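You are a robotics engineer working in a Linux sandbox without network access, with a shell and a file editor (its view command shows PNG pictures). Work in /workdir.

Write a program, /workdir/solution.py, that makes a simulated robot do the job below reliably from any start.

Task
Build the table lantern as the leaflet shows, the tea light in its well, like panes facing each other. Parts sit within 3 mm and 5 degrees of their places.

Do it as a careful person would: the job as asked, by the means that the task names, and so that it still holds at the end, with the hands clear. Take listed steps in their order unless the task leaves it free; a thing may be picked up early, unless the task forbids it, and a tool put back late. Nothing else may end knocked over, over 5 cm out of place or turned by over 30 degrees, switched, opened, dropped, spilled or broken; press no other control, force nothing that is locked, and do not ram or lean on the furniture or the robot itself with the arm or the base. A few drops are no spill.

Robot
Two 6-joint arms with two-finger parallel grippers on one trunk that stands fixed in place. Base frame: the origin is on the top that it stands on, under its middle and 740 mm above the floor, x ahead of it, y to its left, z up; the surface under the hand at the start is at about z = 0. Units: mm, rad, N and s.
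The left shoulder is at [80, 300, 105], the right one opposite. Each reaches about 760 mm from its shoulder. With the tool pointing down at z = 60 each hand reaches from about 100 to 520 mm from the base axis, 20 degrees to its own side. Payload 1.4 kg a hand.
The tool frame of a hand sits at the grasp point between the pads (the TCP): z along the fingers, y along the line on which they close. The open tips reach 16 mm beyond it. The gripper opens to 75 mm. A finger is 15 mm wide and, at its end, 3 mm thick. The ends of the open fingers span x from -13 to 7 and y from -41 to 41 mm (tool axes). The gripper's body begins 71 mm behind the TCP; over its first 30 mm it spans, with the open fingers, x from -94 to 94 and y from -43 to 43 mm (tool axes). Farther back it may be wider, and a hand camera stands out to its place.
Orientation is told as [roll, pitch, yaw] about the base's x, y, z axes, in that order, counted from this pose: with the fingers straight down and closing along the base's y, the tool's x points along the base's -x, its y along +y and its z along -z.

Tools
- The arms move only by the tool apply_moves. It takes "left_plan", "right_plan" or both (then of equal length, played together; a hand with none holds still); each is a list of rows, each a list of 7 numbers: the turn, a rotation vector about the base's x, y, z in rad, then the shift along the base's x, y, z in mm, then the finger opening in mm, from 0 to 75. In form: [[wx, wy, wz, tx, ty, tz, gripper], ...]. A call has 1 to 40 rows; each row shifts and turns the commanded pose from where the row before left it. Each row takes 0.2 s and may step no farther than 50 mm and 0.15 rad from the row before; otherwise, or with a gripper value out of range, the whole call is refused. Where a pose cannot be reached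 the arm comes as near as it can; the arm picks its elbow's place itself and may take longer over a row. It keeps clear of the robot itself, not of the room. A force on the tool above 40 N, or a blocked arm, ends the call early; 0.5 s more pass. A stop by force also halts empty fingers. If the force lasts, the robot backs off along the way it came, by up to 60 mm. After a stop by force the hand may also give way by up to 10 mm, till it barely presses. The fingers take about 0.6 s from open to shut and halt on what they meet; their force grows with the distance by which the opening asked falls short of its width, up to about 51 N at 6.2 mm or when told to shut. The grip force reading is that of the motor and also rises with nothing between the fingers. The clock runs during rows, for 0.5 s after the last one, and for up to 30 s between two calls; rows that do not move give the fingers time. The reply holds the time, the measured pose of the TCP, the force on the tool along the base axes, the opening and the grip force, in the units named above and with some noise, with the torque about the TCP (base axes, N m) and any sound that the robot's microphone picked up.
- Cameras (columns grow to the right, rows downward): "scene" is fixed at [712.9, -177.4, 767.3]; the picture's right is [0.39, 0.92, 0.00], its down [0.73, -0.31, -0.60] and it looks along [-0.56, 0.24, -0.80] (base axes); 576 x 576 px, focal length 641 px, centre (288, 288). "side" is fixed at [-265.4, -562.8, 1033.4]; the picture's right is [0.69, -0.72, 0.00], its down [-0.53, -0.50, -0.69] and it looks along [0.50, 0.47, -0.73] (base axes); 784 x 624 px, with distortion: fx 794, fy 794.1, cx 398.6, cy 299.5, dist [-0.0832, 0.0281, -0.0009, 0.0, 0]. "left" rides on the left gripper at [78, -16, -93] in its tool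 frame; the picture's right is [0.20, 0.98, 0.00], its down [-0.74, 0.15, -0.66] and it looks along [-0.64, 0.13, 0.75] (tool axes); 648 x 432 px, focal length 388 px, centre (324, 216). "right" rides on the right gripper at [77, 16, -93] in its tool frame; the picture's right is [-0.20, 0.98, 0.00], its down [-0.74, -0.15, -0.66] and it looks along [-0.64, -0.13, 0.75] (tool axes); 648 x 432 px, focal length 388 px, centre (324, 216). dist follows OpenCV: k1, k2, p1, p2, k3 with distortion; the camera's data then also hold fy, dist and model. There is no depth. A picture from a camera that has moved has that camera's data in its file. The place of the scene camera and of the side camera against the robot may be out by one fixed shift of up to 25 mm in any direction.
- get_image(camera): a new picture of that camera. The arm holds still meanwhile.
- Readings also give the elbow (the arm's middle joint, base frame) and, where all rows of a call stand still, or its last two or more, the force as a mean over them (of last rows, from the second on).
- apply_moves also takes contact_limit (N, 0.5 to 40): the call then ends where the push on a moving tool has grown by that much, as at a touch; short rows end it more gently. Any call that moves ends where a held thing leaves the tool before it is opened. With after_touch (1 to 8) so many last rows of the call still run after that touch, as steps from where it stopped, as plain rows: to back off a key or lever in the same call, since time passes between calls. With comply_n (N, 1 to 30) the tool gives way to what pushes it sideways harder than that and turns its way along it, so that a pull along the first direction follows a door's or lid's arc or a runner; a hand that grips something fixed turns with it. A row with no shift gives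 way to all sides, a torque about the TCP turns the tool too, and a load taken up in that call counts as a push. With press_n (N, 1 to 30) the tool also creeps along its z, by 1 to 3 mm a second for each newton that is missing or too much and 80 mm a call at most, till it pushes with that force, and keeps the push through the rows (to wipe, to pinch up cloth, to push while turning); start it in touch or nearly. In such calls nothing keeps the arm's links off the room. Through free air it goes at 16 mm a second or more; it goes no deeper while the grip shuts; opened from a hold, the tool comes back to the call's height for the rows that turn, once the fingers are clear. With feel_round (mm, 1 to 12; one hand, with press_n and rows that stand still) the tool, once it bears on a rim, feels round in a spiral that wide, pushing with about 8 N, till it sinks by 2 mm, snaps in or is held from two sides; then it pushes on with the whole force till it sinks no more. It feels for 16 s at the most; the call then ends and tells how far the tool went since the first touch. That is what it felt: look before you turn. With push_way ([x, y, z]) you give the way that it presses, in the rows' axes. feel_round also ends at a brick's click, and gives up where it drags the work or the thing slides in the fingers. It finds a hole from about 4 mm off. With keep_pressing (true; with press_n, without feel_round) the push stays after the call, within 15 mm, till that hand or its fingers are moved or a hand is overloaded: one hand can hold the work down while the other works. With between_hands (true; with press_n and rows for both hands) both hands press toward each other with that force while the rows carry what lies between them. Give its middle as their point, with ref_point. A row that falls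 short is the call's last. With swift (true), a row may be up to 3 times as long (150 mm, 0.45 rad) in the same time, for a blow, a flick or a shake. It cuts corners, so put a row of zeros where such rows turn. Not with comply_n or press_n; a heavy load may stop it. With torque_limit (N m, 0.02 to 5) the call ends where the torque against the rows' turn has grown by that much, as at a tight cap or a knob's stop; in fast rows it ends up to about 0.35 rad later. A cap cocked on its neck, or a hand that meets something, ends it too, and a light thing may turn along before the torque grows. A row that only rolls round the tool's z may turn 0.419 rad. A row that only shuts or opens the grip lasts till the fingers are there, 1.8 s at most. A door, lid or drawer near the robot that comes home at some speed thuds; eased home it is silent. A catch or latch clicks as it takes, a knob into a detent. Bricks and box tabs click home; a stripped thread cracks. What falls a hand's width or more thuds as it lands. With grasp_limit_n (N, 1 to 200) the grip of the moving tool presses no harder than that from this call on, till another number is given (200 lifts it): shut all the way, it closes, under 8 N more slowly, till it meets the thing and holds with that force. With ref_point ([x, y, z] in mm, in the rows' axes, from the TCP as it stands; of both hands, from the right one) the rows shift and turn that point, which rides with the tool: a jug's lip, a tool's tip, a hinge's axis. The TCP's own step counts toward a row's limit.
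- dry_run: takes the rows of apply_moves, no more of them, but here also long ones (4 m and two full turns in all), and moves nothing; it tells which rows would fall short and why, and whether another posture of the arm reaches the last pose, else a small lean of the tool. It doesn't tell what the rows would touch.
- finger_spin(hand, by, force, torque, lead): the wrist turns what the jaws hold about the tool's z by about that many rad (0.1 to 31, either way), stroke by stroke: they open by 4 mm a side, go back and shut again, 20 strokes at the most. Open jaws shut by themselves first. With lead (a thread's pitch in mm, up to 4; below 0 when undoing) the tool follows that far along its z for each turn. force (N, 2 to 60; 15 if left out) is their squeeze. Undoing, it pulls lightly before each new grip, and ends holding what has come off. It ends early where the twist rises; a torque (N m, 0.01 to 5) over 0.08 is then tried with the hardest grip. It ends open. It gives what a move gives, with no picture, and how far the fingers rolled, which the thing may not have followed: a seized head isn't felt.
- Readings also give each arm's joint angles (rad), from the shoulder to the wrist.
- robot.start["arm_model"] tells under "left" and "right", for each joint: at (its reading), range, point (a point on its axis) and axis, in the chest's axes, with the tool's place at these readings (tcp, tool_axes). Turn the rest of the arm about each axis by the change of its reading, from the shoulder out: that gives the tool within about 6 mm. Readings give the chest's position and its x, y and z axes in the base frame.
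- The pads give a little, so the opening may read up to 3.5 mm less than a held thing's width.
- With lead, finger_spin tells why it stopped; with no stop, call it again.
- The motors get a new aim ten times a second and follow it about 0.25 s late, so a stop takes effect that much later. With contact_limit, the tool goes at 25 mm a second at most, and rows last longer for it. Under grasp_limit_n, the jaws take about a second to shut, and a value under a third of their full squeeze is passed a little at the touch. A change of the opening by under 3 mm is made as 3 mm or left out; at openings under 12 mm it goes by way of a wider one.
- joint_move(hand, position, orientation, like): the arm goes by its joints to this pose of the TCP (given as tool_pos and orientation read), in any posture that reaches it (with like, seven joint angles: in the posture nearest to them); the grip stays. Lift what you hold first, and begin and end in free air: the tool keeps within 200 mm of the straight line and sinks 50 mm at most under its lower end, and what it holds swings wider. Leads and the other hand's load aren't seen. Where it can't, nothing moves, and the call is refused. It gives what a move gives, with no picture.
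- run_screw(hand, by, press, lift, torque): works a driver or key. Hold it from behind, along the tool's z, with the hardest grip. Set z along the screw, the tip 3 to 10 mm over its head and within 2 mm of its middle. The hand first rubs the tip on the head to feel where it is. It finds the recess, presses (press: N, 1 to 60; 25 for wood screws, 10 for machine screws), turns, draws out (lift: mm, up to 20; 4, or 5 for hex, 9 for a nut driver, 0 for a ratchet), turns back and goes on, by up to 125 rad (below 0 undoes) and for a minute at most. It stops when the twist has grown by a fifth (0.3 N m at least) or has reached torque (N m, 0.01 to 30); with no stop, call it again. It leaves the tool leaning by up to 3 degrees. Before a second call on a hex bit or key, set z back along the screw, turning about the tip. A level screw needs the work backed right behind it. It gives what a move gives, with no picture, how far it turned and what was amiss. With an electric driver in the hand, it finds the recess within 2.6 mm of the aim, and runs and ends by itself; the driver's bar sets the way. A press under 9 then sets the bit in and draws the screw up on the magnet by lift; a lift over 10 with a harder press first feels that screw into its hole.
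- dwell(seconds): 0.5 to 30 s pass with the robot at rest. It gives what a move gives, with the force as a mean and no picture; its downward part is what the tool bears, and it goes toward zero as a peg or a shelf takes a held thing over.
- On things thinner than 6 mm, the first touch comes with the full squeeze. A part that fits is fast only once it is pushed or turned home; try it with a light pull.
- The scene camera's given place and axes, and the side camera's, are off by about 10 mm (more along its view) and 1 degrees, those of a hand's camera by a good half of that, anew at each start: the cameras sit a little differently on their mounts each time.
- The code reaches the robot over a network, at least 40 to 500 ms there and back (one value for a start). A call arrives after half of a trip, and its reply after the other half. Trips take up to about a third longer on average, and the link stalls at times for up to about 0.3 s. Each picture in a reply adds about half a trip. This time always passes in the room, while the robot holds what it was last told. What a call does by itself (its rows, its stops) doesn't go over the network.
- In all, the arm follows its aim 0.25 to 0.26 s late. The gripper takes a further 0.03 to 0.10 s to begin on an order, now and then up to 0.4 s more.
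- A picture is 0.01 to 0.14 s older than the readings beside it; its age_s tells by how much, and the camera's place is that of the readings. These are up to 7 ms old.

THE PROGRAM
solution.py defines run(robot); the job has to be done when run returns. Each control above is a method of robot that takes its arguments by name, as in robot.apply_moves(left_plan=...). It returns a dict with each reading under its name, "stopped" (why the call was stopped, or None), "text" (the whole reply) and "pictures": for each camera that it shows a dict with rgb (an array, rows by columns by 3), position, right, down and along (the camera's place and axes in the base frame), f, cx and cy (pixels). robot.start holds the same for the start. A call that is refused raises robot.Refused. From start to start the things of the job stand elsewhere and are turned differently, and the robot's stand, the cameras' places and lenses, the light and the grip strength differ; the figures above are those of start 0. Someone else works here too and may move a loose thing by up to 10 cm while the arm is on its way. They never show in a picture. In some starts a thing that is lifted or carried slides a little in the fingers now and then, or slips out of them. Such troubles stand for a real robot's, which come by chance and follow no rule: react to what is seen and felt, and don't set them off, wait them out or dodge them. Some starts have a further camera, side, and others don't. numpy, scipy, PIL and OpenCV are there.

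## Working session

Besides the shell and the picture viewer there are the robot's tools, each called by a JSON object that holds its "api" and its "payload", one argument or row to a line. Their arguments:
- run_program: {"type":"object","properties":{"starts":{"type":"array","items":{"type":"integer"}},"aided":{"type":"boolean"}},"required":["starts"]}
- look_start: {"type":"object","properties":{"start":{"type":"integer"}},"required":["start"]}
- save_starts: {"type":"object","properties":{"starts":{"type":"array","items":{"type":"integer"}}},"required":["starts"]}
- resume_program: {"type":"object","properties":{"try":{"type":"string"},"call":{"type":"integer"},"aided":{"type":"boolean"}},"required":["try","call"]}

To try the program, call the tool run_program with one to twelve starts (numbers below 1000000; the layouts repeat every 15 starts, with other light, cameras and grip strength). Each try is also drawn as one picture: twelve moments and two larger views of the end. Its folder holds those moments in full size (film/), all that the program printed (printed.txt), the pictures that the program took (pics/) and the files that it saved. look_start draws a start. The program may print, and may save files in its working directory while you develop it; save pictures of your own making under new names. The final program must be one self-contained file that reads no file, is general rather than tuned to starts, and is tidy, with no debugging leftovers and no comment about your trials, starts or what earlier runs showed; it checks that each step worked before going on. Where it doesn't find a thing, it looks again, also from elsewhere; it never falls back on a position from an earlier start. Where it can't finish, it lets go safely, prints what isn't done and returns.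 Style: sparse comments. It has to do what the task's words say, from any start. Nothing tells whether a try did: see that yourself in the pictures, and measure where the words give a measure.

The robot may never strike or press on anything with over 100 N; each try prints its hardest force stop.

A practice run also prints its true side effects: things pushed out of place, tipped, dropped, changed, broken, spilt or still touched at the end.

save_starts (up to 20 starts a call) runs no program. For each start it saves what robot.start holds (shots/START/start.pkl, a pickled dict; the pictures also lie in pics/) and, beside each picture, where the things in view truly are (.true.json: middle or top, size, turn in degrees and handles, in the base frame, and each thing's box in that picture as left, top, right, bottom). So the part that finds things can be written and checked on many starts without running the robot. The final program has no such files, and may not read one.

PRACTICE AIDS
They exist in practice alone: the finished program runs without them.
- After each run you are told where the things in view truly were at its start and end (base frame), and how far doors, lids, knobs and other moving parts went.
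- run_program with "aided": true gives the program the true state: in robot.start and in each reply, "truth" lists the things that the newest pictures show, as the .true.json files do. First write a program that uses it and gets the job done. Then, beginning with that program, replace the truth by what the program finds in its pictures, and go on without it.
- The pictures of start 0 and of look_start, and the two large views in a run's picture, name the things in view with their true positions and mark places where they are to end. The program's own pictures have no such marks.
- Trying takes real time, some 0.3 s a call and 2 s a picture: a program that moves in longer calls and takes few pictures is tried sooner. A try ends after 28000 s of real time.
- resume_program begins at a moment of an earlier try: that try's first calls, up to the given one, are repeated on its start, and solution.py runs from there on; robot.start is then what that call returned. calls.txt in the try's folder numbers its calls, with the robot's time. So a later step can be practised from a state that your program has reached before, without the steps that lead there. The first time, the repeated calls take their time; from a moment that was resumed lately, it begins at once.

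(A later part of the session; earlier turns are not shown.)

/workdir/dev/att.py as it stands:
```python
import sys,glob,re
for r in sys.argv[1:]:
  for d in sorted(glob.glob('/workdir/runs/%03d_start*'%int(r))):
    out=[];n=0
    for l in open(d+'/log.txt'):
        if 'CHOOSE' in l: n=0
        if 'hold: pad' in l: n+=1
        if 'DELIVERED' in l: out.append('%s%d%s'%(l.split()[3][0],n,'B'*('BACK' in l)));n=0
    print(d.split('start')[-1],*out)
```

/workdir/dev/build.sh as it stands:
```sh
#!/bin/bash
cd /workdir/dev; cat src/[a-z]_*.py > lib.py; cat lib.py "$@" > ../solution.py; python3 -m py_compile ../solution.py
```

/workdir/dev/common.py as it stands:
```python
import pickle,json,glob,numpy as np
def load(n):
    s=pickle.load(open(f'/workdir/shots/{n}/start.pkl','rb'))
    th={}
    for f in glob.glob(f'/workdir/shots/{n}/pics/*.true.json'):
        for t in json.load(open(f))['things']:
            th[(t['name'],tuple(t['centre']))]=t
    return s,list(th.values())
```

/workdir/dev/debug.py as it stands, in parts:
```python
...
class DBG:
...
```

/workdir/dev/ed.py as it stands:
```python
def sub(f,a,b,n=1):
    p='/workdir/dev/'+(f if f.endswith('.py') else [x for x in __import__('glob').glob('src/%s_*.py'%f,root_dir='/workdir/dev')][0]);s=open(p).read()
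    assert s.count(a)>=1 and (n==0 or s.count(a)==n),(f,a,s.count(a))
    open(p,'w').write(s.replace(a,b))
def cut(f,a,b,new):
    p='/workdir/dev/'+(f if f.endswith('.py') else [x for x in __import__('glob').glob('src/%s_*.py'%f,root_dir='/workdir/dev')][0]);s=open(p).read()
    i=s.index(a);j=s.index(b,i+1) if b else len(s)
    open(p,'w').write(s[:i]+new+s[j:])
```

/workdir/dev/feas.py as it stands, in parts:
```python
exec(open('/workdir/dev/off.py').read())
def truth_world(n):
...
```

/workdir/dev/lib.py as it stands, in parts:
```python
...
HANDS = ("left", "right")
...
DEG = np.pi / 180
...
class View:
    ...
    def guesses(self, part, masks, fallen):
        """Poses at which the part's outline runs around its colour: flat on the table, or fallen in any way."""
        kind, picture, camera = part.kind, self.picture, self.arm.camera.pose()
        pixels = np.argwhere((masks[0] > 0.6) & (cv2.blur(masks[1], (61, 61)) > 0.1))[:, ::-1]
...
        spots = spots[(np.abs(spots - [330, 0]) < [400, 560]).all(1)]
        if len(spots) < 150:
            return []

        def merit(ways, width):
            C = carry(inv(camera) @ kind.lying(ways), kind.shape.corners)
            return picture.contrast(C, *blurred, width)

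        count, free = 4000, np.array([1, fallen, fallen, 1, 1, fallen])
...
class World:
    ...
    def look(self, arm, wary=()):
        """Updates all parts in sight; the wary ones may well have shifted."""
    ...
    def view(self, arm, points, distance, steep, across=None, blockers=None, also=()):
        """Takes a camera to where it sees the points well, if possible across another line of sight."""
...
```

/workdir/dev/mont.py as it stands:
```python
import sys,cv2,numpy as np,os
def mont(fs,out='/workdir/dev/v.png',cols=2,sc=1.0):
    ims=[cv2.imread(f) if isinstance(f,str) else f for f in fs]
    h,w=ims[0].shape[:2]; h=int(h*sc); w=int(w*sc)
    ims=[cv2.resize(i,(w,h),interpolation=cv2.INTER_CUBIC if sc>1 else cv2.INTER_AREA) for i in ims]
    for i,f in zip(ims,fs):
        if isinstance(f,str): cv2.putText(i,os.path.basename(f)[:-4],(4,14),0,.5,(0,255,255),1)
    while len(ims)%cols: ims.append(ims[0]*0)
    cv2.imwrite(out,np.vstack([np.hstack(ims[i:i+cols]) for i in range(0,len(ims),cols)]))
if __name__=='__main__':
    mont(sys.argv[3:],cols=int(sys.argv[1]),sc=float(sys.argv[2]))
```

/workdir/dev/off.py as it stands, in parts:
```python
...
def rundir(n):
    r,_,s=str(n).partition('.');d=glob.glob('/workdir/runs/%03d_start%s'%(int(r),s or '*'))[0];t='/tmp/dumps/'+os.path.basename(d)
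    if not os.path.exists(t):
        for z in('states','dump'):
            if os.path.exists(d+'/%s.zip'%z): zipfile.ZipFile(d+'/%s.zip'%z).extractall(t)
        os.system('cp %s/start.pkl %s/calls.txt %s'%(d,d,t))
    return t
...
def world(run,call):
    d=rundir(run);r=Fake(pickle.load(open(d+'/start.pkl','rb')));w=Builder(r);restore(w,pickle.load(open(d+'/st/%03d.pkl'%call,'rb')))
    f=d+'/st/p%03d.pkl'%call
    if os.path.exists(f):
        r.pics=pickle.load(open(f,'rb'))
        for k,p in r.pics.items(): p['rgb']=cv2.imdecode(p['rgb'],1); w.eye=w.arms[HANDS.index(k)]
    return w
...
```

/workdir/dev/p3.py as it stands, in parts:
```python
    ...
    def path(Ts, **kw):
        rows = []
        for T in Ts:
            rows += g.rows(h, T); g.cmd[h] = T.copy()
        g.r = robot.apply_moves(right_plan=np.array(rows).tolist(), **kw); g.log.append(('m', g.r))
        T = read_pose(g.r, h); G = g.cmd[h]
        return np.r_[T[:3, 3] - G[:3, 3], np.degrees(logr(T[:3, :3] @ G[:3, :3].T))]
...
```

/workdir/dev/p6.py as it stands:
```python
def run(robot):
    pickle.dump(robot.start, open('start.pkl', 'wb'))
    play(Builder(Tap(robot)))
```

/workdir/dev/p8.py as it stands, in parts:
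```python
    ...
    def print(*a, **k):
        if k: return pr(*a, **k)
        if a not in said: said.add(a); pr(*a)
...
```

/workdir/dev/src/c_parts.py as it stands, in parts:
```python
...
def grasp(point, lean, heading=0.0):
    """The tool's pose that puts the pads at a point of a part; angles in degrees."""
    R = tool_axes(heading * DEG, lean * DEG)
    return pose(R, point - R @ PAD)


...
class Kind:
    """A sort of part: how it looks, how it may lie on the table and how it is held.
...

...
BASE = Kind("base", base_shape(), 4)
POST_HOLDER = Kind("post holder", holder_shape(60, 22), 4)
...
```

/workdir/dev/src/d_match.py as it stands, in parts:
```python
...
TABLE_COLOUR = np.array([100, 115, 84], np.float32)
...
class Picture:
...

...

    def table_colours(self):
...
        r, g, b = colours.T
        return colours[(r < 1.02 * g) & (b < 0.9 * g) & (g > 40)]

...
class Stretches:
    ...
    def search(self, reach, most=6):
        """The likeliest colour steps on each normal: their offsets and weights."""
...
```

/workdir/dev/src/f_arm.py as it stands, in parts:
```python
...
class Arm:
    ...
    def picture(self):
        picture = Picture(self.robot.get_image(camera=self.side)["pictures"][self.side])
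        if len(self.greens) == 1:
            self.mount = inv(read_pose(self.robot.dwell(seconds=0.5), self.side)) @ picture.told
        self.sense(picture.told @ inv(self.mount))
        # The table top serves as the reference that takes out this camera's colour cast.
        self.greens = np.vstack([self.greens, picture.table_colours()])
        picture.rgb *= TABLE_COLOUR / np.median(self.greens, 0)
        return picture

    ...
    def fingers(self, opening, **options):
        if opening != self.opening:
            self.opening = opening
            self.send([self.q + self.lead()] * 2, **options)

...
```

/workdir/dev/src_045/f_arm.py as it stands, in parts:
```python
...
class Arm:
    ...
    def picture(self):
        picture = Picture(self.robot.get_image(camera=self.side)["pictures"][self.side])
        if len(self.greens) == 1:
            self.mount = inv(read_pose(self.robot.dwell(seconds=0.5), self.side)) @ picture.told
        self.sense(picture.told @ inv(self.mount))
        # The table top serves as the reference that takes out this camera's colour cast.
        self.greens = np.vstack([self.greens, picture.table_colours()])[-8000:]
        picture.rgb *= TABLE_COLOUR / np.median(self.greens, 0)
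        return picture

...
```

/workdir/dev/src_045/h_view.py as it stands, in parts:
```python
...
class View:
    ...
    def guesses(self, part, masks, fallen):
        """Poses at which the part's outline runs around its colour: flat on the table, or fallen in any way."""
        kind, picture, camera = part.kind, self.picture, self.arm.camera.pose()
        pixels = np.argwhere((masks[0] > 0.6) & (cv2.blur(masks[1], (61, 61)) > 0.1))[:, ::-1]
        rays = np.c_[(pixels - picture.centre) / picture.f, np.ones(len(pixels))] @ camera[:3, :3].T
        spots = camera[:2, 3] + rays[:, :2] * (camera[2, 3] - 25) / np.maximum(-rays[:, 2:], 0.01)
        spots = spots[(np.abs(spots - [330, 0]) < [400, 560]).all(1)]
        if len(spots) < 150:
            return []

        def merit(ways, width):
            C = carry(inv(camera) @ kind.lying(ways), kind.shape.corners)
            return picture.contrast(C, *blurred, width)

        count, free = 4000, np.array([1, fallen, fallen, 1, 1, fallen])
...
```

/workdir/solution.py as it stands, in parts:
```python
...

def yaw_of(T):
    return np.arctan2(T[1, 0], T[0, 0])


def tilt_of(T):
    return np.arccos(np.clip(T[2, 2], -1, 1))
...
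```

```bash
cd /workdir/dev; diff -rq src src_045; cat > /tmp/e.py <<'E'
from ed import *
sub('d','''    def table_colours(self):
        colours = self.rgb[::12, ::12].reshape(-1, 3)
        r, g, b = colours.T
''','''    def spots(self, camera, pixels, height=0.0):
        """Where the rays through the pixels come down to a height."""
        rays = np.c_[(pixels - self.centre) / self.f, np.ones(len(pixels))] @ camera[:3, :3].T
        return camera[:2, 3] + rays[:, :2] * (camera[2, 3] - height) / np.maximum(-rays[:, 2:], 0.01)

    def table_colours(self):
        """Samples of the table top around the kit, from the part of the picture above the fingers."""
        pixels = np.mgrid[:self.size[0]:12, :int(0.4 * self.size[1]):12].reshape(2, -1).T
        columns, rows = pixels[(np.abs(self.spots(self.told, pixels) - [260, 0]) < [240, 560]).all(1)].T
        colours = self.rgb[rows, columns]
        r, g, b = colours.T
''')
sub('h','''        rays = np.c_[(pixels - picture.centre) / picture.f, np.ones(len(pixels))] @ camera[:3, :3].T
        spots = camera[:2, 3] + rays[:, :2] * (camera[2, 3] - 25) / np.maximum(-rays[:, 2:], 0.01)
''','''        spots = picture.spots(camera, pixels, 25)
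''')
sub('f','picture.table_colours()])[-8000:]','picture.table_colours()])')
cut('c','PANE_GRASPS = [','BASE = Kind(','''# A deep hold is the safer one, as long as the pane's corner stays clear of the gripper's body.
PANE_GRASPS = [((abs(x) + lean) / 150 + risk, grasp((x, 0, 108 - depth), lean))
               for depth, risk in ((13, 0.7), (19, 0.3), (27, 0.05), (36, 0)) for lean in range(18, 90, 6)
               for x in (-32, -18, -6, 5, 16, 27) if (46 + x) * np.sin(lean * DEG) + depth * np.cos(lean * DEG) < 75]
''')
E
PYTHONPATH=. python3 /tmp/e.py; ./build.sh debug.py p6.py; diff -r src src_045 | head -60
cat > /tmp/cmp.py <<'E'
exec(open('/workdir/dev/off.py').read())
log=lambda *a:0; stash=lambda *a:0
for run in sys.argv[1:]:
    d=rundir(run);G={h:TABLE_COLOUR[None] for h in HANDS};res=[]
    for i,f in enumerate(sorted(glob.glob(d+'/st/p*.pkl'))):
        c=int(f[-7:-4]);(side,p),=pickle.load(open(f,'rb')).items();p['rgb']=cv2.imdecode(p['rgb'],1)
        if os.path.exists(d+'/st/%03d.pkl'%c) and c>45 and (i%3==0 or run=='48.107'):
            S=[]
            for new in (0,1):
                w=world(run,c);tc=Picture.table_colours
                if new: w.eye.greens=G[side]
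                else:
                    col=Picture(p).rgb[::12,::12].reshape(-1,3);r,g,b=col.T
                    w.eye.greens=np.vstack([w.eye.greens,col[(r<1.02*g)&(b<.9*g)&(g>40)]])[-8000:];Picture.table_colours=lambda s:np.zeros((0,3))
                w.look(w.eye);Picture.table_colours=tc
                S.append({w.parts.index(k):m.share for k,m in DBG.view.ms.items() if m.size>15})
            res+=[(S[0][k],S[1][k]) for k in S[0] if k in S[1]]
        G[side]=np.vstack([G[side],Picture(p).table_colours()])
    R=np.array(res);print(run,len(R),'mean',R.mean(0).round(3).tolist(),'<.55',(R<.55).sum(0),'<.3',(R<.3).sum(0),flush=True)
E
(timeout 560 python3 /tmp/cmp.py 48.107 41.88 41.92 > /tmp/ca.txt 2>&1 & timeout 560 python3 /tmp/cmp.py 38.78 38.79 37.69 37.91 41.96 41.101 > /tmp/cb.txt 2>&1; wait); tail -n 8 /tmp/ca.txt /tmp/cb.txt
```

```text
diff -r src/c_parts.py src_045/c_parts.py
144,147c144,145
< # A deep hold is the safer one, as long as the pane's corner stays clear of the gripper's body.
< PANE_GRASPS = [((abs(x) + lean) / 150 + risk, grasp((x, 0, 108 - depth), lean))
<                for depth, risk in ((13, 0.7), (19, 0.3), (27, 0.05), (36, 0)) for lean in range(18, 90, 6)
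<                for x in (-32, -18, -6, 5, 16, 27) if (46 + x) * np.sin(lean * DEG) + depth * np.cos(lean * DEG) < 75]
---
> PANE_GRASPS = [(abs(x) / 150 + abs(depth - 24) / 60 + lean / 150, grasp((x, 0, 108 - depth), lean))
>                for lean in range(18, 90, 6) for depth in (13, 19, 27, 42) for x in (-32, -18, -6, 5, 16, 27)]
diff -r src/d_match.py src_045/d_match.py
42,46d41
<     def spots(self, camera, pixels, height=0.0):
<         """Where the rays through the pixels come down to a height."""
<         rays = np.c_[(pixels - self.centre) / self.f, np.ones(len(pixels))] @ camera[:3, :3].T
<         return camera[:2, 3] + rays[:, :2] * (camera[2, 3] - height) / np.maximum(-rays[:, 2:], 0.01)
< 
48,51c43
<         """Samples of the table top around the kit, from the part of the picture above the fingers."""
<         pixels = np.mgrid[:self.size[0]:12, :int(0.4 * self.size[1]):12].reshape(2, -1).T
<         columns, rows = pixels[(np.abs(self.spots(self.told, pixels) - [260, 0]) < [240, 560]).all(1)].T
<         colours = self.rgb[rows, columns]
---
>         colours = self.rgb[::12, ::12].reshape(-1, 3)
diff -r src/f_arm.py src_045/f_arm.py
172c172
<         self.greens = np.vstack([self.greens, picture.table_colours()])
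---
>         self.greens = np.vstack([self.greens, picture.table_colours()])[-8000:]
diff -r src/h_view.py src_045/h_view.py
118c118,119
<         spots = picture.spots(camera, pixels, 25)
---
>         rays = np.c_[(pixels - picture.centre) / picture.f, np.ones(len(pixels))] @ camera[:3, :3].T
>         spots = camera[:2, 3] + rays[:, :2] * (camera[2, 3] - 25) / np.maximum(-rays[:, 2:], 0.01)
==> /tmp/ca.txt <==
48.107 773 mean [0.805, 0.818] <.55 [24  7] <.3 [12  1]
41.88 222 mean [0.788, 0.79] <.55 [3 2] <.3 [0 0]
41.92 300 mean [0.797, 0.8] <.55 [6 6] <.3 [0 0]

==> /tmp/cb.txt <==
38.78 219 mean [0.813, 0.815] <.55 [3 2] <.3 [0 0]
38.79 224 mean [0.788, 0.79] <.55 [6 5] <.3 [0 0]
37.69 265 mean [0.803, 0.805] <.55 [4 4] <.3 [0 0]
37.91 247 mean [0.78, 0.781] <.55 [1 1] <.3 [0 0]
41.96 267 mean [0.788, 0.792] <.55 [5 4] <.3 [0 0]
41.101 246 mean [0.831, 0.833] <.55 [2 2] <.3 [0 0]
```

{"api": "run_program", "payload": {
  "starts": [115,116,117,118,119,120,121,122,123,124,125,126]
}}

```text
start 115: the program ran to its end; ended at 789 s after 530 calls; force stops 0; side effects: none; picture: runs/049_start115/film.png
truly, at the start (base frame, mm): lantern base middle [338.0, 5.0, 10.0], turned -93.0 degrees; grooved post middle [339.0, 240.0, 77.0], turned -79.0 degrees; grooved post middle [350.0, 177.0, 77.0], turned -79.0 degrees; grooved post middle [413.0, 189.0, 77.0], turned -79.0 degrees; grooved post middle [402.0, 252.0, 77.0], turned -79.0 degrees; star pane middle [394.0, -117.0, 64.0], turned 7.0 degrees; heart pane middle [399.0, -161.0, 64.0], turned 7.0 degrees; star pane middle [404.0, -206.0, 64.0], turned 7.0 degrees; heart pane middle [410.0, -251.0, 64.0], turned 7.0 degrees; battery tea light middle [170.0, -52.0, 19.0],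 turned -99.0 degrees; top frame middle [149.0, 126.0, 8.0], turned -70.0 degrees; lantern roof middle [226.0, -232.0, 28.0], turned -128.0 degrees; post holder middle [376.0, 215.0, 11.0], turned -79.0 degrees; pane holder middle [402.0, -184.0, 12.0], turned -83.0 degrees; leaflet middle [607.0, -16.0, 133.0], turned -90.0 degrees
truly, at the end (base frame, mm): lantern base middle [338.0, 4.0, 10.0], turned -93.0 degrees; grooved post middle [387.0, -51.0, 75.0], turned -93.0 degrees; grooved post middle [393.0, 54.0, 75.0], turned -94.0 degrees; grooved post middle [289.0, 59.0, 75.0], turned 177.0 degrees; grooved post middle [283.0, -45.0, 75.0], turned 177.0 degrees; star pane middle [335.0, -47.0, 74.0], turned -3.0 degrees; heart pane middle [287.0, 8.0, 74.0], turned 86.0 degrees; star pane middle [341.0, 57.0, 74.0], turned -3.0 degrees; heart pane middle [391.0, 2.0, 74.0], turned 87.0 degrees; battery tea light middle [338.0, 4.0, 34.0], turned -180.0 degrees; top frame middle [339.0, 4.0, 138.0], turned -93.0 degrees; lantern roof middle [339.0, 4.0, 166.0], turned 177.0 degrees; post holder middle [376.0, 215.0, 11.0], turned -79.0 degrees; pane holder middle [402.0, -184.0, 12.0], turned -83.0 degrees
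Setback: something isn't where it was.
The lantern is built.
rt 1163

start 116: the program ran to its end; ended at 835 s after 508 calls; force stops 0; side effects: none; picture: runs/049_start116/film.png
truly, at the start (base frame, mm): lantern base middle [366.0, 49.0, 10.0], turned -89.0 degrees; grooved post middle [415.0, 234.0, 77.0], turned -78.0 degrees; grooved post middle [428.0, 172.0, 77.0], turned -78.0 degrees; grooved post middle [490.0, 185.0, 77.0], turned -78.0 degrees; grooved post middle [477.0, 247.0, 77.0], turned -78.0 degrees; star pane middle [456.0, -101.0, 64.0], turned -13.0 degrees; heart pane middle [446.0, -145.0, 64.0], turned -13.0 degrees; star pane middle [437.0, -188.0, 64.0], turned -13.0 degrees; heart pane middle [427.0, -232.0, 64.0], turned -13.0 degrees; battery tea light middle [195.0, -4.0, 19.0], turned -83.0 degrees; top frame middle [188.0, 162.0, 8.0], turned -81.0 degrees; lantern roof middle [176.0, -106.0, 28.0], turned -89.0 degrees; post holder middle [452.0, 209.0, 11.0], turned -78.0 degrees; pane holder middle [441.0, -166.0, 12.0], turned -103.0 degrees; leaflet middle [661.0, 75.0, 133.0], turned -88.0 degrees
truly, at the end (base frame, mm): lantern base middle [366.0, 49.0, 10.0], turned -89.0 degrees; grooved post middle [419.0, -2.0, 75.0], turned -89.0 degrees; grooved post middle [417.0, 101.0, 75.0], turned -88.0 degrees; grooved post middle [313.0, 99.0, 75.0], turned -179.0 degrees; grooved post middle [315.0, -5.0, 75.0], turned -179.0 degrees; star pane middle [314.0, 47.0, 74.0], turned 91.0 degrees; heart pane middle [366.0, -4.0, 74.0], turned 1.0 degrees; star pane middle [418.0, 49.0, 74.0], turned -89.0 degrees; heart pane middle [364.0, 100.0, 74.0], turned 1.0 degrees; battery tea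 light middle [366.0, 49.0, 34.0], turned -98.0 degrees; top frame middle [365.0, 48.0, 138.0], turned 1.0 degrees; lantern roof middle [366.0, 49.0, 166.0], turned 1.0 degrees; post holder middle [452.0, 210.0, 11.0], turned -78.0 degrees; pane holder middle [441.0, -166.0, 12.0], turned -103.0 degrees
The lantern is built.
rt 1228

start 117: the program ran to its end; ended at 856 s after 537 calls; force stops 0; side effects: none; picture: runs/049_start117/film.png
truly, at the start (base frame, mm): lantern base middle [338.0, 6.0, 10.0], turned -94.0 degrees; grooved post middle [341.0, 211.0, 77.0], turned -54.0 degrees; grooved post middle [378.0, 159.0, 77.0], turned -54.0 degrees; grooved post middle [430.0, 196.0, 77.0], turned -54.0 degrees; grooved post middle [392.0, 248.0, 77.0], turned -54.0 degrees; star pane middle [376.0, -114.0, 64.0], turned 4.0 degrees; heart pane middle [379.0, -159.0, 64.0], turned 4.0 degrees; star pane middle [382.0, -204.0, 64.0], turned 4.0 degrees; heart pane middle [385.0, -249.0, 64.0], turned 4.0 degrees; battery tea light middle [163.0, 11.0, 19.0], turned -89.0 degrees; top frame middle [198.0, 220.0, 8.0], turned -100.0 degrees; lantern roof middle [202.0, -155.0, 28.0], turned -107.0 degrees; pane holder middle [381.0, -182.0, 12.0], turned -86.0 degrees; post holder middle [385.0, 204.0, 11.0], turned -54.0 degrees; leaflet middle [594.0, 48.0, 133.0], turned -92.0 degrees
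truly, at the end (base frame, mm): lantern base middle [338.0, 6.0, 10.0], turned -94.0 degrees; grooved post middle [386.0, -49.0, 75.0], turned -94.0 degrees; grooved post middle [282.0, -42.0, 75.0], turned 176.0 degrees; grooved post middle [289.0, 61.0, 75.0], turned 176.0 degrees; grooved post middle [393.0, 55.0, 75.0], turned -4.0 degrees; star pane middle [334.0, -45.0, 74.0], turned -4.0 degrees; heart pane middle [286.0, 10.0, 74.0], turned 86.0 degrees; star pane middle [341.0, 58.0, 74.0], turned -4.0 degrees; heart pane middle [390.0, 3.0, 74.0], turned 86.0 degrees; battery tea light middle [338.0, 5.0, 34.0], turned -154.0 degrees; top frame middle [338.0, 6.0, 138.0], turned -4.0 degrees; lantern roof middle [337.0, 7.0, 166.0], turned -94.0 degrees; post holder middle [385.0, 204.0, 11.0], turned -54.0 degrees; pane holder middle [381.0, -182.0, 12.0], turned -86.0 degrees
The lantern is built.
rt 1248

start 118: the program ran to its end; ended at 892 s after 504 calls; force stops 0; side effects: none; picture: runs/049_start118/film.png
truly, at the start (base frame, mm): lantern base middle [327.0, 38.0, 10.0], turned -85.0 degrees; grooved post middle [360.0, 227.0, 77.0], turned -87.0 degrees; grooved post middle [363.0, 163.0, 77.0], turned -87.0 degrees; grooved post middle [427.0, 166.0, 77.0], turned -87.0 degrees; grooved post middle [424.0, 230.0, 77.0], turned -87.0 degrees; star pane middle [393.0, -106.0, 64.0], turned -9.0 degrees; heart pane middle [386.0, -150.0, 64.0], turned -9.0 degrees; star pane middle [379.0, -195.0, 64.0], turned -9.0 degrees; heart pane middle [372.0, -239.0, 64.0], turned -9.0 degrees; battery tea light middle [168.0, 39.0, 19.0], turned -94.0 degrees; top frame middle [232.0, 208.0, 8.0], turned -94.0 degrees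; lantern roof middle [173.0, -148.0, 28.0], turned -116.0 degrees; post holder middle [393.0, 197.0, 11.0], turned -87.0 degrees; pane holder middle [382.0, -173.0, 12.0], turned -99.0 degrees; leaflet middle [587.0, 51.0, 133.0], turned -89.0 degrees
truly, at the end (base frame, mm): lantern base middle [327.0, 38.0, 10.0], turned -85.0 degrees; grooved post middle [384.0, -9.0, 75.0], turned -175.0 degrees; grooved post middle [280.0, -18.0, 75.0], turned -175.0 degrees; grooved post middle [271.0, 85.0, 75.0], turned -175.0 degrees; grooved post middle [374.0, 95.0, 75.0], turned -175.0 degrees; star pane middle [275.0, 34.0, 74.0], turned 95.0 degrees; heart pane middle [332.0, -14.0, 74.0], turned 5.0 degrees; star pane middle [379.0, 43.0, 74.0], turned -85.0 degrees; heart pane middle [322.0, 90.0, 74.0], turned 5.0 degrees; battery tea light middle [328.0, 38.0, 34.0], turned -133.0 degrees; top frame middle [328.0, 38.0, 138.0], turned 5.0 degrees; lantern roof middle [327.0, 37.0, 166.0], turned -85.0 degrees; post holder middle [393.0, 197.0, 11.0], turned -87.0 degrees; pane holder middle [382.0, -173.0, 12.0], turned -99.0 degrees
The lantern is built.
rt 1301

start 119: the program ran to its end; ended at 835 s after 548 calls; force stops 0; side effects: none; picture: runs/049_start119/film.png
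truly, at the start (base frame, mm): lantern base middle [366.0, -28.0, 10.0], turned -93.0 degrees; grooved post middle [404.0, 205.0, 77.0], turned -74.0 degrees; grooved post middle [422.0, 144.0, 77.0], turned -74.0 degrees; grooved post middle [484.0, 161.0, 77.0], turned -74.0 degrees; grooved post middle [466.0, 223.0, 77.0], turned -74.0 degrees; star pane middle [442.0, -199.0, 64.0], turned 2.0 degrees; heart pane middle [444.0, -245.0, 64.0], turned 2.0 degrees; star pane middle [445.0, -290.0, 64.0], turned 2.0 degrees; heart pane middle [446.0, -335.0, 64.0], turned 2.0 degrees; battery tea light middle [192.0, -77.0, 19.0], turned -72.0 degrees; top frame middle [232.0, 155.0, 8.0], turned -116.0 degrees; lantern roof middle [209.0, -215.0, 28.0], turned -109.0 degrees; pane holder middle [444.0, -267.0, 12.0], turned -88.0 degrees; post holder middle [444.0, 183.0, 11.0], turned -74.0 degrees; leaflet middle [654.0, -43.0, 133.0], turned -90.0 degrees
truly, at the end (base frame, mm): lantern base middle [366.0, -28.0, 10.0], turned -93.0 degrees; grooved post middle [414.0, -83.0, 75.0], turned -93.0 degrees; grooved post middle [421.0, 21.0, 75.0], turned -93.0 degrees; grooved post middle [317.0, 27.0, 75.0], turned 177.0 degrees; grooved post middle [310.0, -78.0, 75.0], turned 177.0 degrees; star pane middle [314.0, -25.0, 74.0], turned 86.0 degrees; heart pane middle [363.0, -80.0, 74.0], turned -3.0 degrees; star pane middle [417.0, -31.0, 74.0], turned 86.0 degrees; heart pane middle [369.0, 24.0, 74.0], turned -3.0 degrees; battery tea light middle [366.0, -29.0, 34.0], turned -14.0 degrees; top frame middle [366.0, -28.0, 138.0], turned 177.0 degrees; lantern roof middle [365.0, -29.0, 166.0], turned 177.0 degrees; pane holder middle [444.0, -267.0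, 12.0], turned -88.0 degrees; post holder middle [444.0, 183.0, 11.0], turned -74.0 degrees
Setback: the left arm stopped: stopped in row 7 (left hand): the held thing left the tool; the commanded pose is now the measured one.
The lantern is built.
rt 1257

start 120: the program ran to its end; ended at 845 s after 552 calls; force stops 0; side effects: none; picture: runs/049_start120/film.png
truly, at the start (base frame, mm): lantern base middle [350.0, -18.0, 10.0], turned -121.0 degrees; grooved post middle [365.0, 222.0, 77.0], turned -77.0 degrees; grooved post middle [379.0, 159.0, 77.0], turned -77.0 degrees; grooved post middle [441.0, 173.0, 77.0], turned -77.0 degrees; grooved post middle [427.0, 236.0, 77.0], turned -77.0 degrees; star pane middle [404.0, -169.0, 64.0], turned -11.0 degrees; heart pane middle [395.0, -213.0, 64.0], turned -11.0 degrees; star pane middle [386.0, -257.0, 64.0], turned -11.0 degrees; heart pane middle [378.0, -302.0, 64.0], turned -11.0 degrees; battery tea light middle [211.0, -5.0, 19.0], turned -97.0 degrees; top frame middle [232.0, 208.0, 8.0], turned -104.0 degrees; lantern roof middle [202.0, -226.0, 28.0], turned -89.0 degrees; post holder middle [403.0, 198.0, 11.0], turned -77.0 degrees; pane holder middle [391.0, -235.0, 12.0], turned -101.0 degrees; leaflet middle [591.0, 22.0, 133.0], turned -89.0 degrees
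truly, at the end (base frame, mm): lantern base middle [350.0, -18.0, 10.0], turned -121.0 degrees; grooved post middle [368.0, -89.0, 75.0], turned -121.0 degrees; grooved post middle [422.0, 0.0, 75.0], turned -119.0 degrees; grooved post middle [332.0, 54.0, 75.0], turned -121.0 degrees; grooved post middle [278.0, -35.0, 75.0], turned -121.0 degrees; star pane middle [305.0, 10.0, 74.0], turned 59.0 degrees; heart pane middle [323.0, -63.0, 74.0], turned 149.0 degrees; star pane middle [395.0, -44.0, 74.0], turned 59.0 degrees; heart pane middle [376.0, 27.0, 74.0], turned 149.0 degrees; battery tea light middle [351.0, -18.0, 34.0], turned -89.0 degrees; top frame middle [351.0, -18.0, 138.0], turned -31.0 degrees; lantern roof middle [350.0, -18.0, 166.0], turned -31.0 degrees; pane holder middle [391.0, -235.0, 12.0], turned -101.0 degrees; post holder middle [403.0, 198.0, 11.0], turned -77.0 degrees
The lantern is built.
rt 1270

start 121: the program ran to its end; ended at 728 s after 560 calls; force stops 0; side effects: none; picture: runs/049_start121/film.png
truly, at the start (base frame, mm): lantern base middle [319.0, 12.0, 10.0], turned -120.0 degrees; grooved post middle [368.0, 243.0, 77.0], turned -96.0 degrees; grooved post middle [362.0, 180.0, 77.0], turned -96.0 degrees; grooved post middle [425.0, 173.0, 77.0], turned -96.0 degrees; grooved post middle [432.0, 237.0, 77.0], turned -96.0 degrees; star pane middle [408.0, -182.0, 64.0], turned 0.0 degrees; heart pane middle [408.0, -227.0, 64.0], turned 0.0 degrees; star pane middle [408.0, -272.0, 64.0], turned 0.0 degrees; heart pane middle [408.0, -318.0, 64.0], turned 0.0 degrees; battery tea light middle [177.0, -3.0, 19.0], turned -111.0 degrees; top frame middle [105.0, 122.0, 8.0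], turned -95.0 degrees; lantern roof middle [128.0, -120.0, 28.0], turned -83.0 degrees; pane holder middle [408.0, -250.0, 12.0], turned -90.0 degrees; post holder middle [397.0, 208.0, 11.0], turned -96.0 degrees; leaflet middle [605.0, 2.0, 133.0], turned -92.0 degrees
truly, at the end (base frame, mm): lantern base middle [319.0, 12.0, 10.0], turned -120.0 degrees; grooved post middle [337.0, -59.0, 75.0], turned -120.0 degrees; grooved post middle [390.0, 31.0, 75.0], turned -120.0 degrees; grooved post middle [300.0, 83.0, 75.0], turned -120.0 degrees; grooved post middle [247.0, -7.0, 75.0], turned -120.0 degrees; star pane middle [273.0, 38.0, 74.0], turned 60.0 degrees; heart pane middle [292.0, -33.0, 74.0], turned 150.0 degrees; star pane middle [364.0, -14.0, 74.0], turned 60.0 degrees; heart pane middle [345.0, 57.0, 74.0], turned 150.0 degrees; battery tea light middle [319.0, 12.0, 34.0], turned -169.0 degrees; top frame middle [318.0, 12.0, 138.0], turned -120.0 degrees; lantern roof middle [318.0, 12.0, 166.0], turned -30.0 degrees; pane holder middle [407.0, -250.0, 12.0], turned -90.0 degrees; post holder middle [396.0, 208.0, 11.0], turned -96.0 degrees
The lantern is built.
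rt 1118

start 122: the program ran to its end; ended at 783 s after 568 calls; force stops 0; side effects: none; picture: runs/049_start122/film.png
truly, at the start (base frame, mm): lantern base middle [332.0, 10.0, 10.0], turned -68.0 degrees; grooved post middle [364.0, 260.0, 77.0], turned -88.0 degrees; grooved post middle [366.0, 196.0, 77.0], turned -88.0 degrees; grooved post middle [430.0, 198.0, 77.0], turned -88.0 degrees; grooved post middle [428.0, 262.0, 77.0], turned -88.0 degrees; star pane middle [413.0, -167.0, 64.0], turned -9.0 degrees; heart pane middle [406.0, -211.0, 64.0], turned -9.0 degrees; star pane middle [398.0, -256.0, 64.0], turned -9.0 degrees; heart pane middle [391.0, -300.0, 64.0], turned -9.0 degrees; battery tea light middle [199.0, -18.0, 19.0], turned -90.0 degrees; top frame middle [106.0, 122.0, 8.0], turned -96.0 degrees; lantern roof middle [188.0, -180.0, 28.0], turned -60.0 degrees; post holder middle [397.0, 229.0, 11.0], turned -88.0 degrees; pane holder middle [402.0, -234.0, 12.0], turned -99.0 degrees; leaflet middle [607.0, -17.0, 133.0], turned -93.0 degrees
truly, at the end (base frame, mm): lantern base middle [332.0, 10.0, 10.0], turned -68.0 degrees; grooved post middle [400.0, -19.0, 75.0], turned -158.0 degrees; grooved post middle [303.0, -58.0, 75.0], turned -158.0 degrees; grooved post middle [264.0, 39.0, 75.0], turned -158.0 degrees; grooved post middle [361.0, 78.0, 75.0], turned -158.0 degrees; star pane middle [284.0, -9.0, 74.0], turned 112.0 degrees; heart pane middle [351.0, -38.0, 74.0], turned 22.0 degrees; star pane middle [380.0, 29.0, 74.0], turned 112.0 degrees; heart pane middle [312.0, 59.0, 74.0], turned 22.0 degrees; battery tea light middle [333.0, 10.0, 34.0], turned -56.0 degrees; top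 frame middle [331.0, 10.0, 138.0], turned -158.0 degrees; lantern roof middle [331.0, 10.0, 166.0], turned -68.0 degrees; pane holder middle [402.0, -234.0, 12.0], turned -99.0 degrees; post holder middle [397.0, 229.0, 11.0], turned -88.0 degrees
The lantern is built.
rt 1190

start 123: the program ran to its end; ended at 667 s after 529 calls; force stops 0; side effects: none; picture: runs/049_start123/film.png
truly, at the start (base frame, mm): lantern base middle [329.0, 26.0, 10.0], turned -87.0 degrees; grooved post middle [356.0, 239.0, 77.0], turned -82.0 degrees; grooved post middle [365.0, 175.0, 77.0], turned -82.0 degrees; grooved post middle [428.0, 184.0, 77.0], turned -82.0 degrees; grooved post middle [419.0, 248.0, 77.0], turned -82.0 degrees; star pane middle [391.0, -113.0, 64.0], turned -1.0 degrees; heart pane middle [390.0, -158.0, 64.0], turned -1.0 degrees; star pane middle [389.0, -203.0, 64.0], turned -1.0 degrees; heart pane middle [388.0, -248.0, 64.0], turned -1.0 degrees; battery tea light middle [161.0, 7.0, 19.0], turned -81.0 degrees; top frame middle [158.0, 144.0, 8.0], turned -99.0 degrees; lantern roof middle [103.0, -115.0, 28.0], turned -98.0 degrees; pane holder middle [390.0, -180.0, 12.0], turned -91.0 degrees; post holder middle [392.0, 212.0, 11.0], turned -82.0 degrees; leaflet middle [610.0, 102.0, 133.0], turned -92.0 degrees
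truly, at the end (base frame, mm): lantern base middle [329.0, 26.0, 10.0], turned -87.0 degrees; grooved post middle [384.0, -23.0, 75.0], turned -177.0 degrees; grooved post middle [280.0, -29.0, 75.0], turned -177.0 degrees; grooved post middle [274.0, 75.0, 75.0], turned -177.0 degrees; grooved post middle [378.0, 81.0, 75.0], turned -177.0 degrees; star pane middle [331.0, -26.0, 74.0], turned 3.0 degrees; star pane middle [326.0, 78.0, 74.0], turned 3.0 degrees; heart pane middle [381.0, 30.0, 74.0], turned 93.0 degrees; battery tea light middle [330.0, 27.0, 34.0], turned -14.0 degrees; top frame middle [329.0, 26.0, 138.0], turned -177.0 degrees; lantern roof middle [329.0, 26.0, 166.0], turned 3.0 degrees; post holder middle [392.0, 212.0, 11.0], turned -82.0 degrees; pane holder middle [389.0, -180.0, 12.0], turned -91.0 degrees; leaflet middle [610.0, 102.0, 133.0], turned -92.0 degrees
The lantern is built.
rt 1038

start 124: the program ran to its end; ended at 723 s after 517 calls; force stops 0; side effects: none; picture: runs/049_start124/film.png
truly, at the start (base frame, mm): lantern base middle [380.0, -17.0, 10.0], turned -88.0 degrees; grooved post middle [415.0, 210.0, 77.0], turned -84.0 degrees; grooved post middle [421.0, 146.0, 77.0], turned -84.0 degrees; grooved post middle [485.0, 152.0, 77.0], turned -84.0 degrees; grooved post middle [478.0, 216.0, 77.0], turned -84.0 degrees; star pane middle [456.0, -130.0, 64.0], turned -2.0 degrees; heart pane middle [455.0, -175.0, 64.0], turned -2.0 degrees; star pane middle [453.0, -220.0, 64.0], turned -2.0 degrees; heart pane middle [452.0, -265.0, 64.0], turned -2.0 degrees; battery tea light middle [267.0, -127.0, 19.0], turned -99.0 degrees; top frame middle [273.0, 209.0, 8.0], turned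 -91.0 degrees; lantern roof middle [145.0, -134.0, 28.0], turned -125.0 degrees; pane holder middle [454.0, -198.0, 12.0], turned -92.0 degrees; post holder middle [450.0, 181.0, 11.0], turned -84.0 degrees; leaflet middle [640.0, 115.0, 133.0], turned -91.0 degrees
truly, at the end (base frame, mm): lantern base middle [380.0, -17.0, 10.0], turned -88.0 degrees; grooved post middle [434.0, -68.0, 75.0], turned -178.0 degrees; grooved post middle [330.0, -71.0, 75.0], turned -178.0 degrees; grooved post middle [327.0, 33.0, 75.0], turned -179.0 degrees; grooved post middle [431.0, 36.0, 75.0], turned -88.0 degrees; star pane middle [329.0, -19.0, 74.0], turned 91.0 degrees; heart pane middle [382.0, -70.0, 74.0], turned 2.0 degrees; star pane middle [432.0, -16.0, 74.0], turned 92.0 degrees; heart pane middle [379.0, 35.0, 74.0], turned 2.0 degrees; top frame middle [380.0, -17.0, 138.0], turned -88.0 degrees; lantern roof middle [380.0, -17.0, 166.0], turned -88.0 degrees; pane holder middle [454.0, -198.0, 12.0], turned -92.0 degrees; post holder middle [449.0, 181.0, 11.0], turned -84.0 degrees; leaflet middle [640.0, 115.0, 133.0], turned -91.0 degrees
The lantern is built.
rt 1114

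start 125: the program ran to its end; ended at 678 s after 522 calls; force stops 0; side effects: none; picture: runs/049_start125/film.png
truly, at the start (base frame, mm): lantern base middle [306.0, -4.0, 10.0], turned -73.0 degrees; grooved post middle [334.0, 226.0, 77.0], turned -84.0 degrees; grooved post middle [341.0, 162.0, 77.0], turned -84.0 degrees; grooved post middle [405.0, 169.0, 77.0], turned -84.0 degrees; grooved post middle [398.0, 233.0, 77.0], turned -84.0 degrees; star pane middle [385.0, -159.0, 64.0], turned -1.0 degrees; heart pane middle [385.0, -204.0, 64.0], turned -1.0 degrees; star pane middle [384.0, -245.0, 64.0], turned 0.0 degrees; heart pane middle [384.0, -294.0, 64.0], turned 0.0 degrees; battery tea light middle [241.0, -133.0, 19.0], turned -125.0 degrees; top frame middle [187.0, 173.0, 8.0], turned -91.0 degrees; lantern roof middle [125.0, -138.0, 28.0], turned -97.0 degrees; pane holder middle [384.0, -226.0, 12.0], turned -90.0 degrees; post holder middle [370.0, 197.0, 11.0], turned -84.0 degrees; leaflet middle [582.0, -13.0, 133.0], turned -87.0 degrees
truly, at the end (base frame, mm): lantern base middle [306.0, -4.0, 10.0], turned -73.0 degrees; grooved post middle [371.0, -39.0, 75.0], turned -163.0 degrees; grooved post middle [272.0, -69.0, 75.0], turned -163.0 degrees; grooved post middle [241.0, 30.0, 75.0], turned -163.0 degrees; grooved post middle [341.0, 61.0, 75.0], turned -163.0 degrees; star pane middle [321.0, -54.0, 74.0], turned 17.0 degrees; heart pane middle [257.0, -19.0, 74.0], turned 107.0 degrees; star pane middle [291.0, 46.0, 74.0], turned 17.0 degrees; heart pane middle [356.0, 11.0, 74.0], turned 107.0 degrees; battery tea light middle [306.0, -5.0, 34.0], turned 24.0 degrees; top frame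 middle [306.0, -4.0, 138.0], turned -163.0 degrees; lantern roof middle [305.0, -4.0, 166.0], turned -73.0 degrees; pane holder middle [384.0, -226.0, 12.0], turned -90.0 degrees; post holder middle [369.0, 197.0, 11.0], turned -84.0 degrees
The lantern is built.
rt 1050

start 126: the program ran to its end; ended at 929 s after 514 calls; force stops 0; side effects: none; picture: runs/049_start126/film.png
truly, at the start (base frame, mm): lantern base middle [314.0, -5.0, 10.0], turned -99.0 degrees; grooved post middle [384.0, 247.0, 77.0], turned -80.0 degrees; grooved post middle [395.0, 184.0, 77.0], turned -80.0 degrees; grooved post middle [458.0, 196.0, 77.0], turned -80.0 degrees; grooved post middle [447.0, 259.0, 77.0], turned -80.0 degrees; star pane middle [407.0, -147.0, 64.0], turned 1.0 degrees; heart pane middle [408.0, -193.0, 64.0], turned 1.0 degrees; star pane middle [408.0, -238.0, 64.0], turned 1.0 degrees; heart pane middle [409.0, -282.0, 64.0], turned 1.0 degrees; battery tea light middle [157.0, 48.0, 19.0], turned -89.0 degrees; top frame middle [244.0, 182.0, 8.0], turned -110.0 degrees; lantern roof middle [198.0, -206.0, 28.0], turned -70.0 degrees; pane holder middle [408.0, -212.0, 12.0], turned -89.0 degrees; post holder middle [421.0, 221.0, 11.0], turned -80.0 degrees; leaflet middle [590.0, -95.0, 133.0], turned -92.0 degrees
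truly, at the end (base frame, mm): lantern base middle [315.0, -5.0, 10.0], turned -99.0 degrees; grooved post middle [357.0, -65.0, 75.0], turned -99.0 degrees; grooved post middle [374.0, 38.0, 75.0], turned -100.0 degrees; grooved post middle [271.0, 55.0, 75.0], turned 170.0 degrees; grooved post middle [254.0, -48.0, 75.0], turned 171.0 degrees; star pane middle [306.0, -56.0, 74.0], turned -9.0 degrees; heart pane middle [263.0, 4.0, 74.0], turned 80.0 degrees; star pane middle [322.0, 46.0, 74.0], turned -9.0 degrees; heart pane middle [366.0, -13.0, 74.0], turned 80.0 degrees; battery tea light middle [315.0, -6.0, 34.0], turned -143.0 degrees; top frame middle [314.0, -5.0, 138.0], turned -10.0 degrees; lantern roof middle [313.0, -5.0, 166.0], turned -100.0 degrees; post holder middle [421.0, 222.0, 11.0], turned -80.0 degrees; pane holder middle [408.0, -212.0, 12.0], turned -89.0 degrees; leaflet middle [590.0, -95.0, 133.0], turned -92.0 degrees
The lantern is built.
rt 1330
```

```bash
cd /workdir; for d in runs/049_*; do mv $d/pics /tmp/pics/$(basename $d); done; cd dev; cp -r src src_049; python3 att.py 49 | tail -15 | cut -c1-200; sed -i 's/if n not in (20.*/if n != 49: continue/' /tmp/sl.py; python3 /tmp/sl.py | sed 's/  */ /g' | cut -c1-200; grep -h -B3 -A3 "FAILED" ../runs/049_start119/log.txt | cut -c1-170; cat > /tmp/v.py <<'E'
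exec(open('/workdir/dev/off.py').read())
import re
ims=[]
for s in (123,124):
    d=rundir('49.%d'%s);L=open('/workdir/runs/049_start%d/log.txt'%s).read()
    c=int(re.search(r'\[(\d+) \d+s\] DELIVERED top frame',L)[1]);c2=int(re.findall(r'\[(\d+) \d+s\] DELIVERED heart',L)[-1])
    ims+=[d+'/ov/%03d.jpg'%k for k in (c2-1,c2,c)]
mont(ims,cols=3,sc=.4)
E
python3 /tmp/v.py; find /workdir -type f | wc -l
```

```text
115 t4 p7 p3 p3 p4 s4 s3 h4 h3 t4 r4
116 t3 p4 p4 p4 p3 s3 s4 h4 h4 t4 r5
117 t3 p4 p4 p4 p4 s4 s3 h4 h4 t4 r5
118 t3 p4 p4 p3 p4 s4 s4 h3 h3 t4 r5
119 t4 p3 p4 p3 p3 s7 s4 h4 h4 t5 r4
120 t4 p4 p3 p3 p3 s4 s4 h6 h6 t4 r4
121 t3 p4 p4 p4 p4 s4 s4 h5 h6 t4 r5
122 t3 p6 p3 p3 p7 s5 s5 h4 h3 t4 r5
123 t9 p4 p3 p3 p3 s4 s4 h4 h4 t4 r3
124 t3 p4 p4 p4 p3 s6 s3 h4 h4 t4 r4
125 t4 p3 p4 p4 p3 s4 s3 h4 h4 t3 r5
126 t3 p4 p4 p4 p3 s4 s4 h4 h4 t4 r4
049_start119 [456 top frame take [ 0. -53. 11.] OUT
049_start120 [63 tea light take [-0.3 -0.8 13.8] -> [ 1.7 4. 17.1] -10.0 -10.5
049_start120 [364 heart pane taker [-5. 0. 89.] -> [ 7.6 0.3 96.3] None -40.2
049_start121 [77 post take [ 0. 0. 88.] -> [-0.5 0.2 95.7] None -25.0
049_start122 [58 tea light take [-0.6 -0.6 12.5] -> [-3.9 -4.9 15.9] -9.5 -10.3
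049_start122 [331 star pane take [27. 0. 89.] -> [24.7 -0. 94.7] None -47.0
049_start123 [468 top frame take [-53. -0.5 10.3] -> [-53.1 -2. 16.4] -19.0 -18.9
049_start125 [58 tea light take [-0.7 1. 11.3] -> [-1.9 4.4 13.2] -10.1 -11.4
049_start125 [247 star pane take [ 4.5 -0. 88.5] -> [ 5.8 0. 95.7] -36.0 -37.5
Counter({np.float64(27.0): 28, np.float64(36.0): 8, np.float64(19.0): 7, np.float64(13.0): 5}) Counter({np.float64(19.0): 3, np.float64(27.0): 2, np.float64(13.0): 1})
[453 680s]   glide left z 17.9 err [-0.   0.1 -1. ] [-0.   0.2  0.2] lead [ -4.   7.   6.  -5. -12.  -3.] F [1.1, 1.4, 2.3] gap 50.1
[455 682s] fingers left 0.0 -> 25.5 50.3 moved [0. 0. 0.]
[456 684s] REPLY {'stopped': 'stopped in row 7 (left hand): the held thing left the tool; the commanded pose is now the measured one'}
[456 684s]   FAILED in glide the left arm stopped: stopped in row 7 (left hand): the held thing left the tool; the commanded pose is now the measured one
[458 687s] fingers left 50 -> 50.4 0.1 moved [ 0.2  0.2 -0.1]
[459 689s]   glide left z 89.6 err [-1.   0.9 -2.9] [ 0.2  0.3 -0. ] lead [  2.   5. -15.   7.  -3.   1.] F [-4.5, -2.1, -3.2] gap 50.4
[459 689s] RECOVER top frame  lost []
1794
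```

View /workdir/dev/v.png

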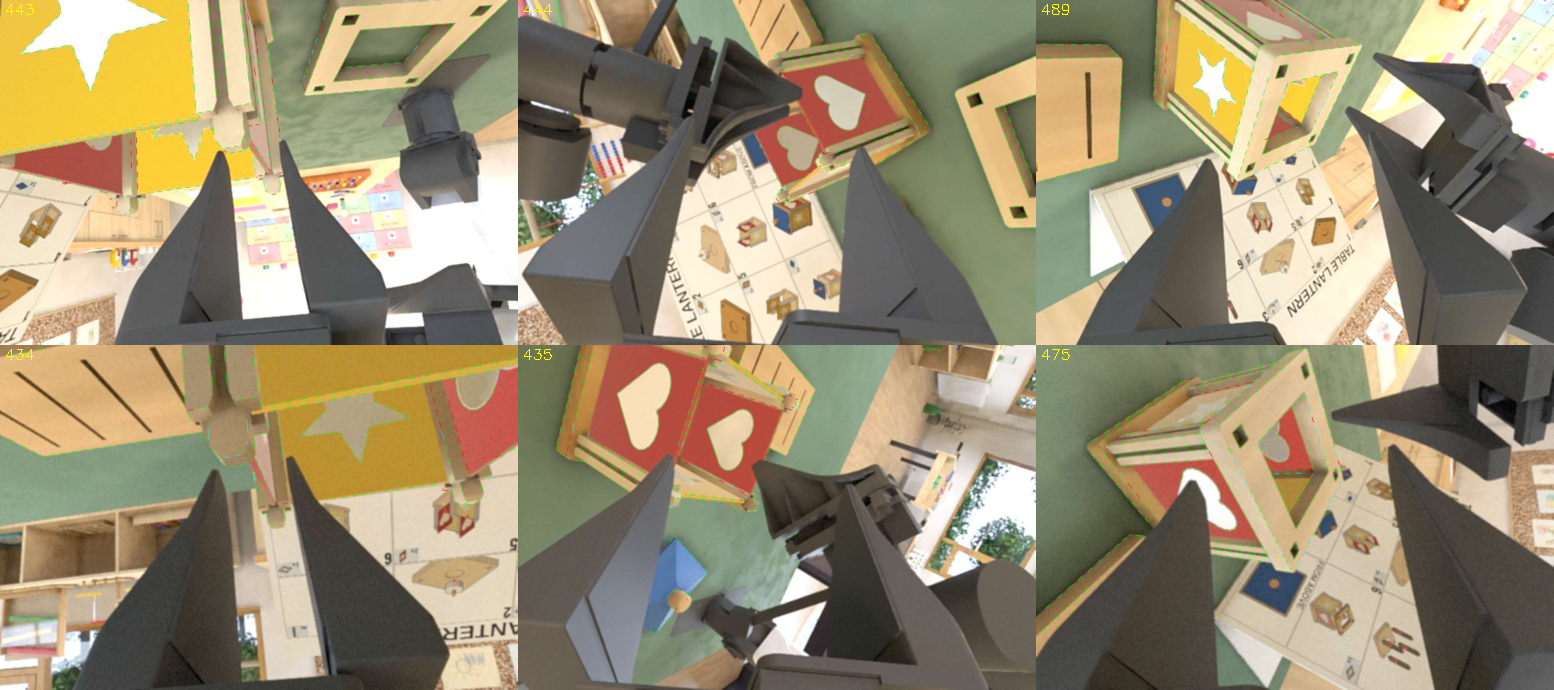

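```bash
cd /workdir/dev; grep -E "DELIVERED tea" ../runs/049_start124/log.txt; C=$(grep -E "look.* tea li" ../runs/049_start124/log.txt | tail -1 | sed -E 's/^\[([0-9]+).*/\1/'); echo $C; python3 mont.py 1 0.6 /tmp/dumps/049_start124/ov/$(printf %03d $C).jpg; ./build.sh; cp ../solution.py final_050.py; awk 'length>120' ../solution.py | wc -l; grep -nE "open\(|pickle|truth|DBG|import os|start [0-9]" ../solution.py; python3 - <<'E'
import ast,re
s=open('/workdir/solution.py').read();t=ast.parse(s)
names={n.name for n in ast.walk(t) if isinstance(n,(ast.FunctionDef,ast.ClassDef))}|{x.id for n in t.body if isinstance(n,ast.Assign) for x in ast.walk(n.targets[0]) if isinstance(x,ast.Name)}
print('unused:',[n for n in names if len(re.findall(r'\b%s\b'%n,s))<2])
E
```

```text
[66 106s] DELIVERED tea light [ 0.1 -0.3  0.   1.1 -0.3  0.1] 
359
0
unused: ['run', 'yaw_of']
```

View /workdir/dev/v.png

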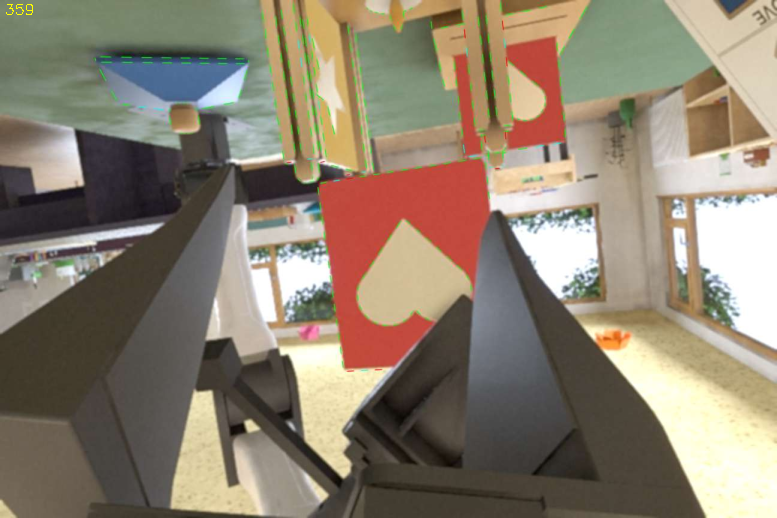

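```bash
cd /workdir/dev; cat > /tmp/e.py <<'E'
from ed import *
sub('a','''def yaw_of(T):
    return np.arctan2(T[1, 0], T[0, 0])


''','')
E
PYTHONPATH=. python3 /tmp/e.py; sed -i '2a def yaw_of(T): return np.arctan2(T[1, 0], T[0, 0])' debug.py; ./build.sh; cp ../solution.py final_050.py; grep -c yaw_of ../solution.py; wc -l ../solution.py; tail -8 ../solution.py
```

```text
0
1876 ../solution.py

def run(robot):
    builder = Builder(robot)
    try:
        builder.build()
    except Failed as trouble:
        print(f"Giving up: {trouble}.")
    builder.finish()
```

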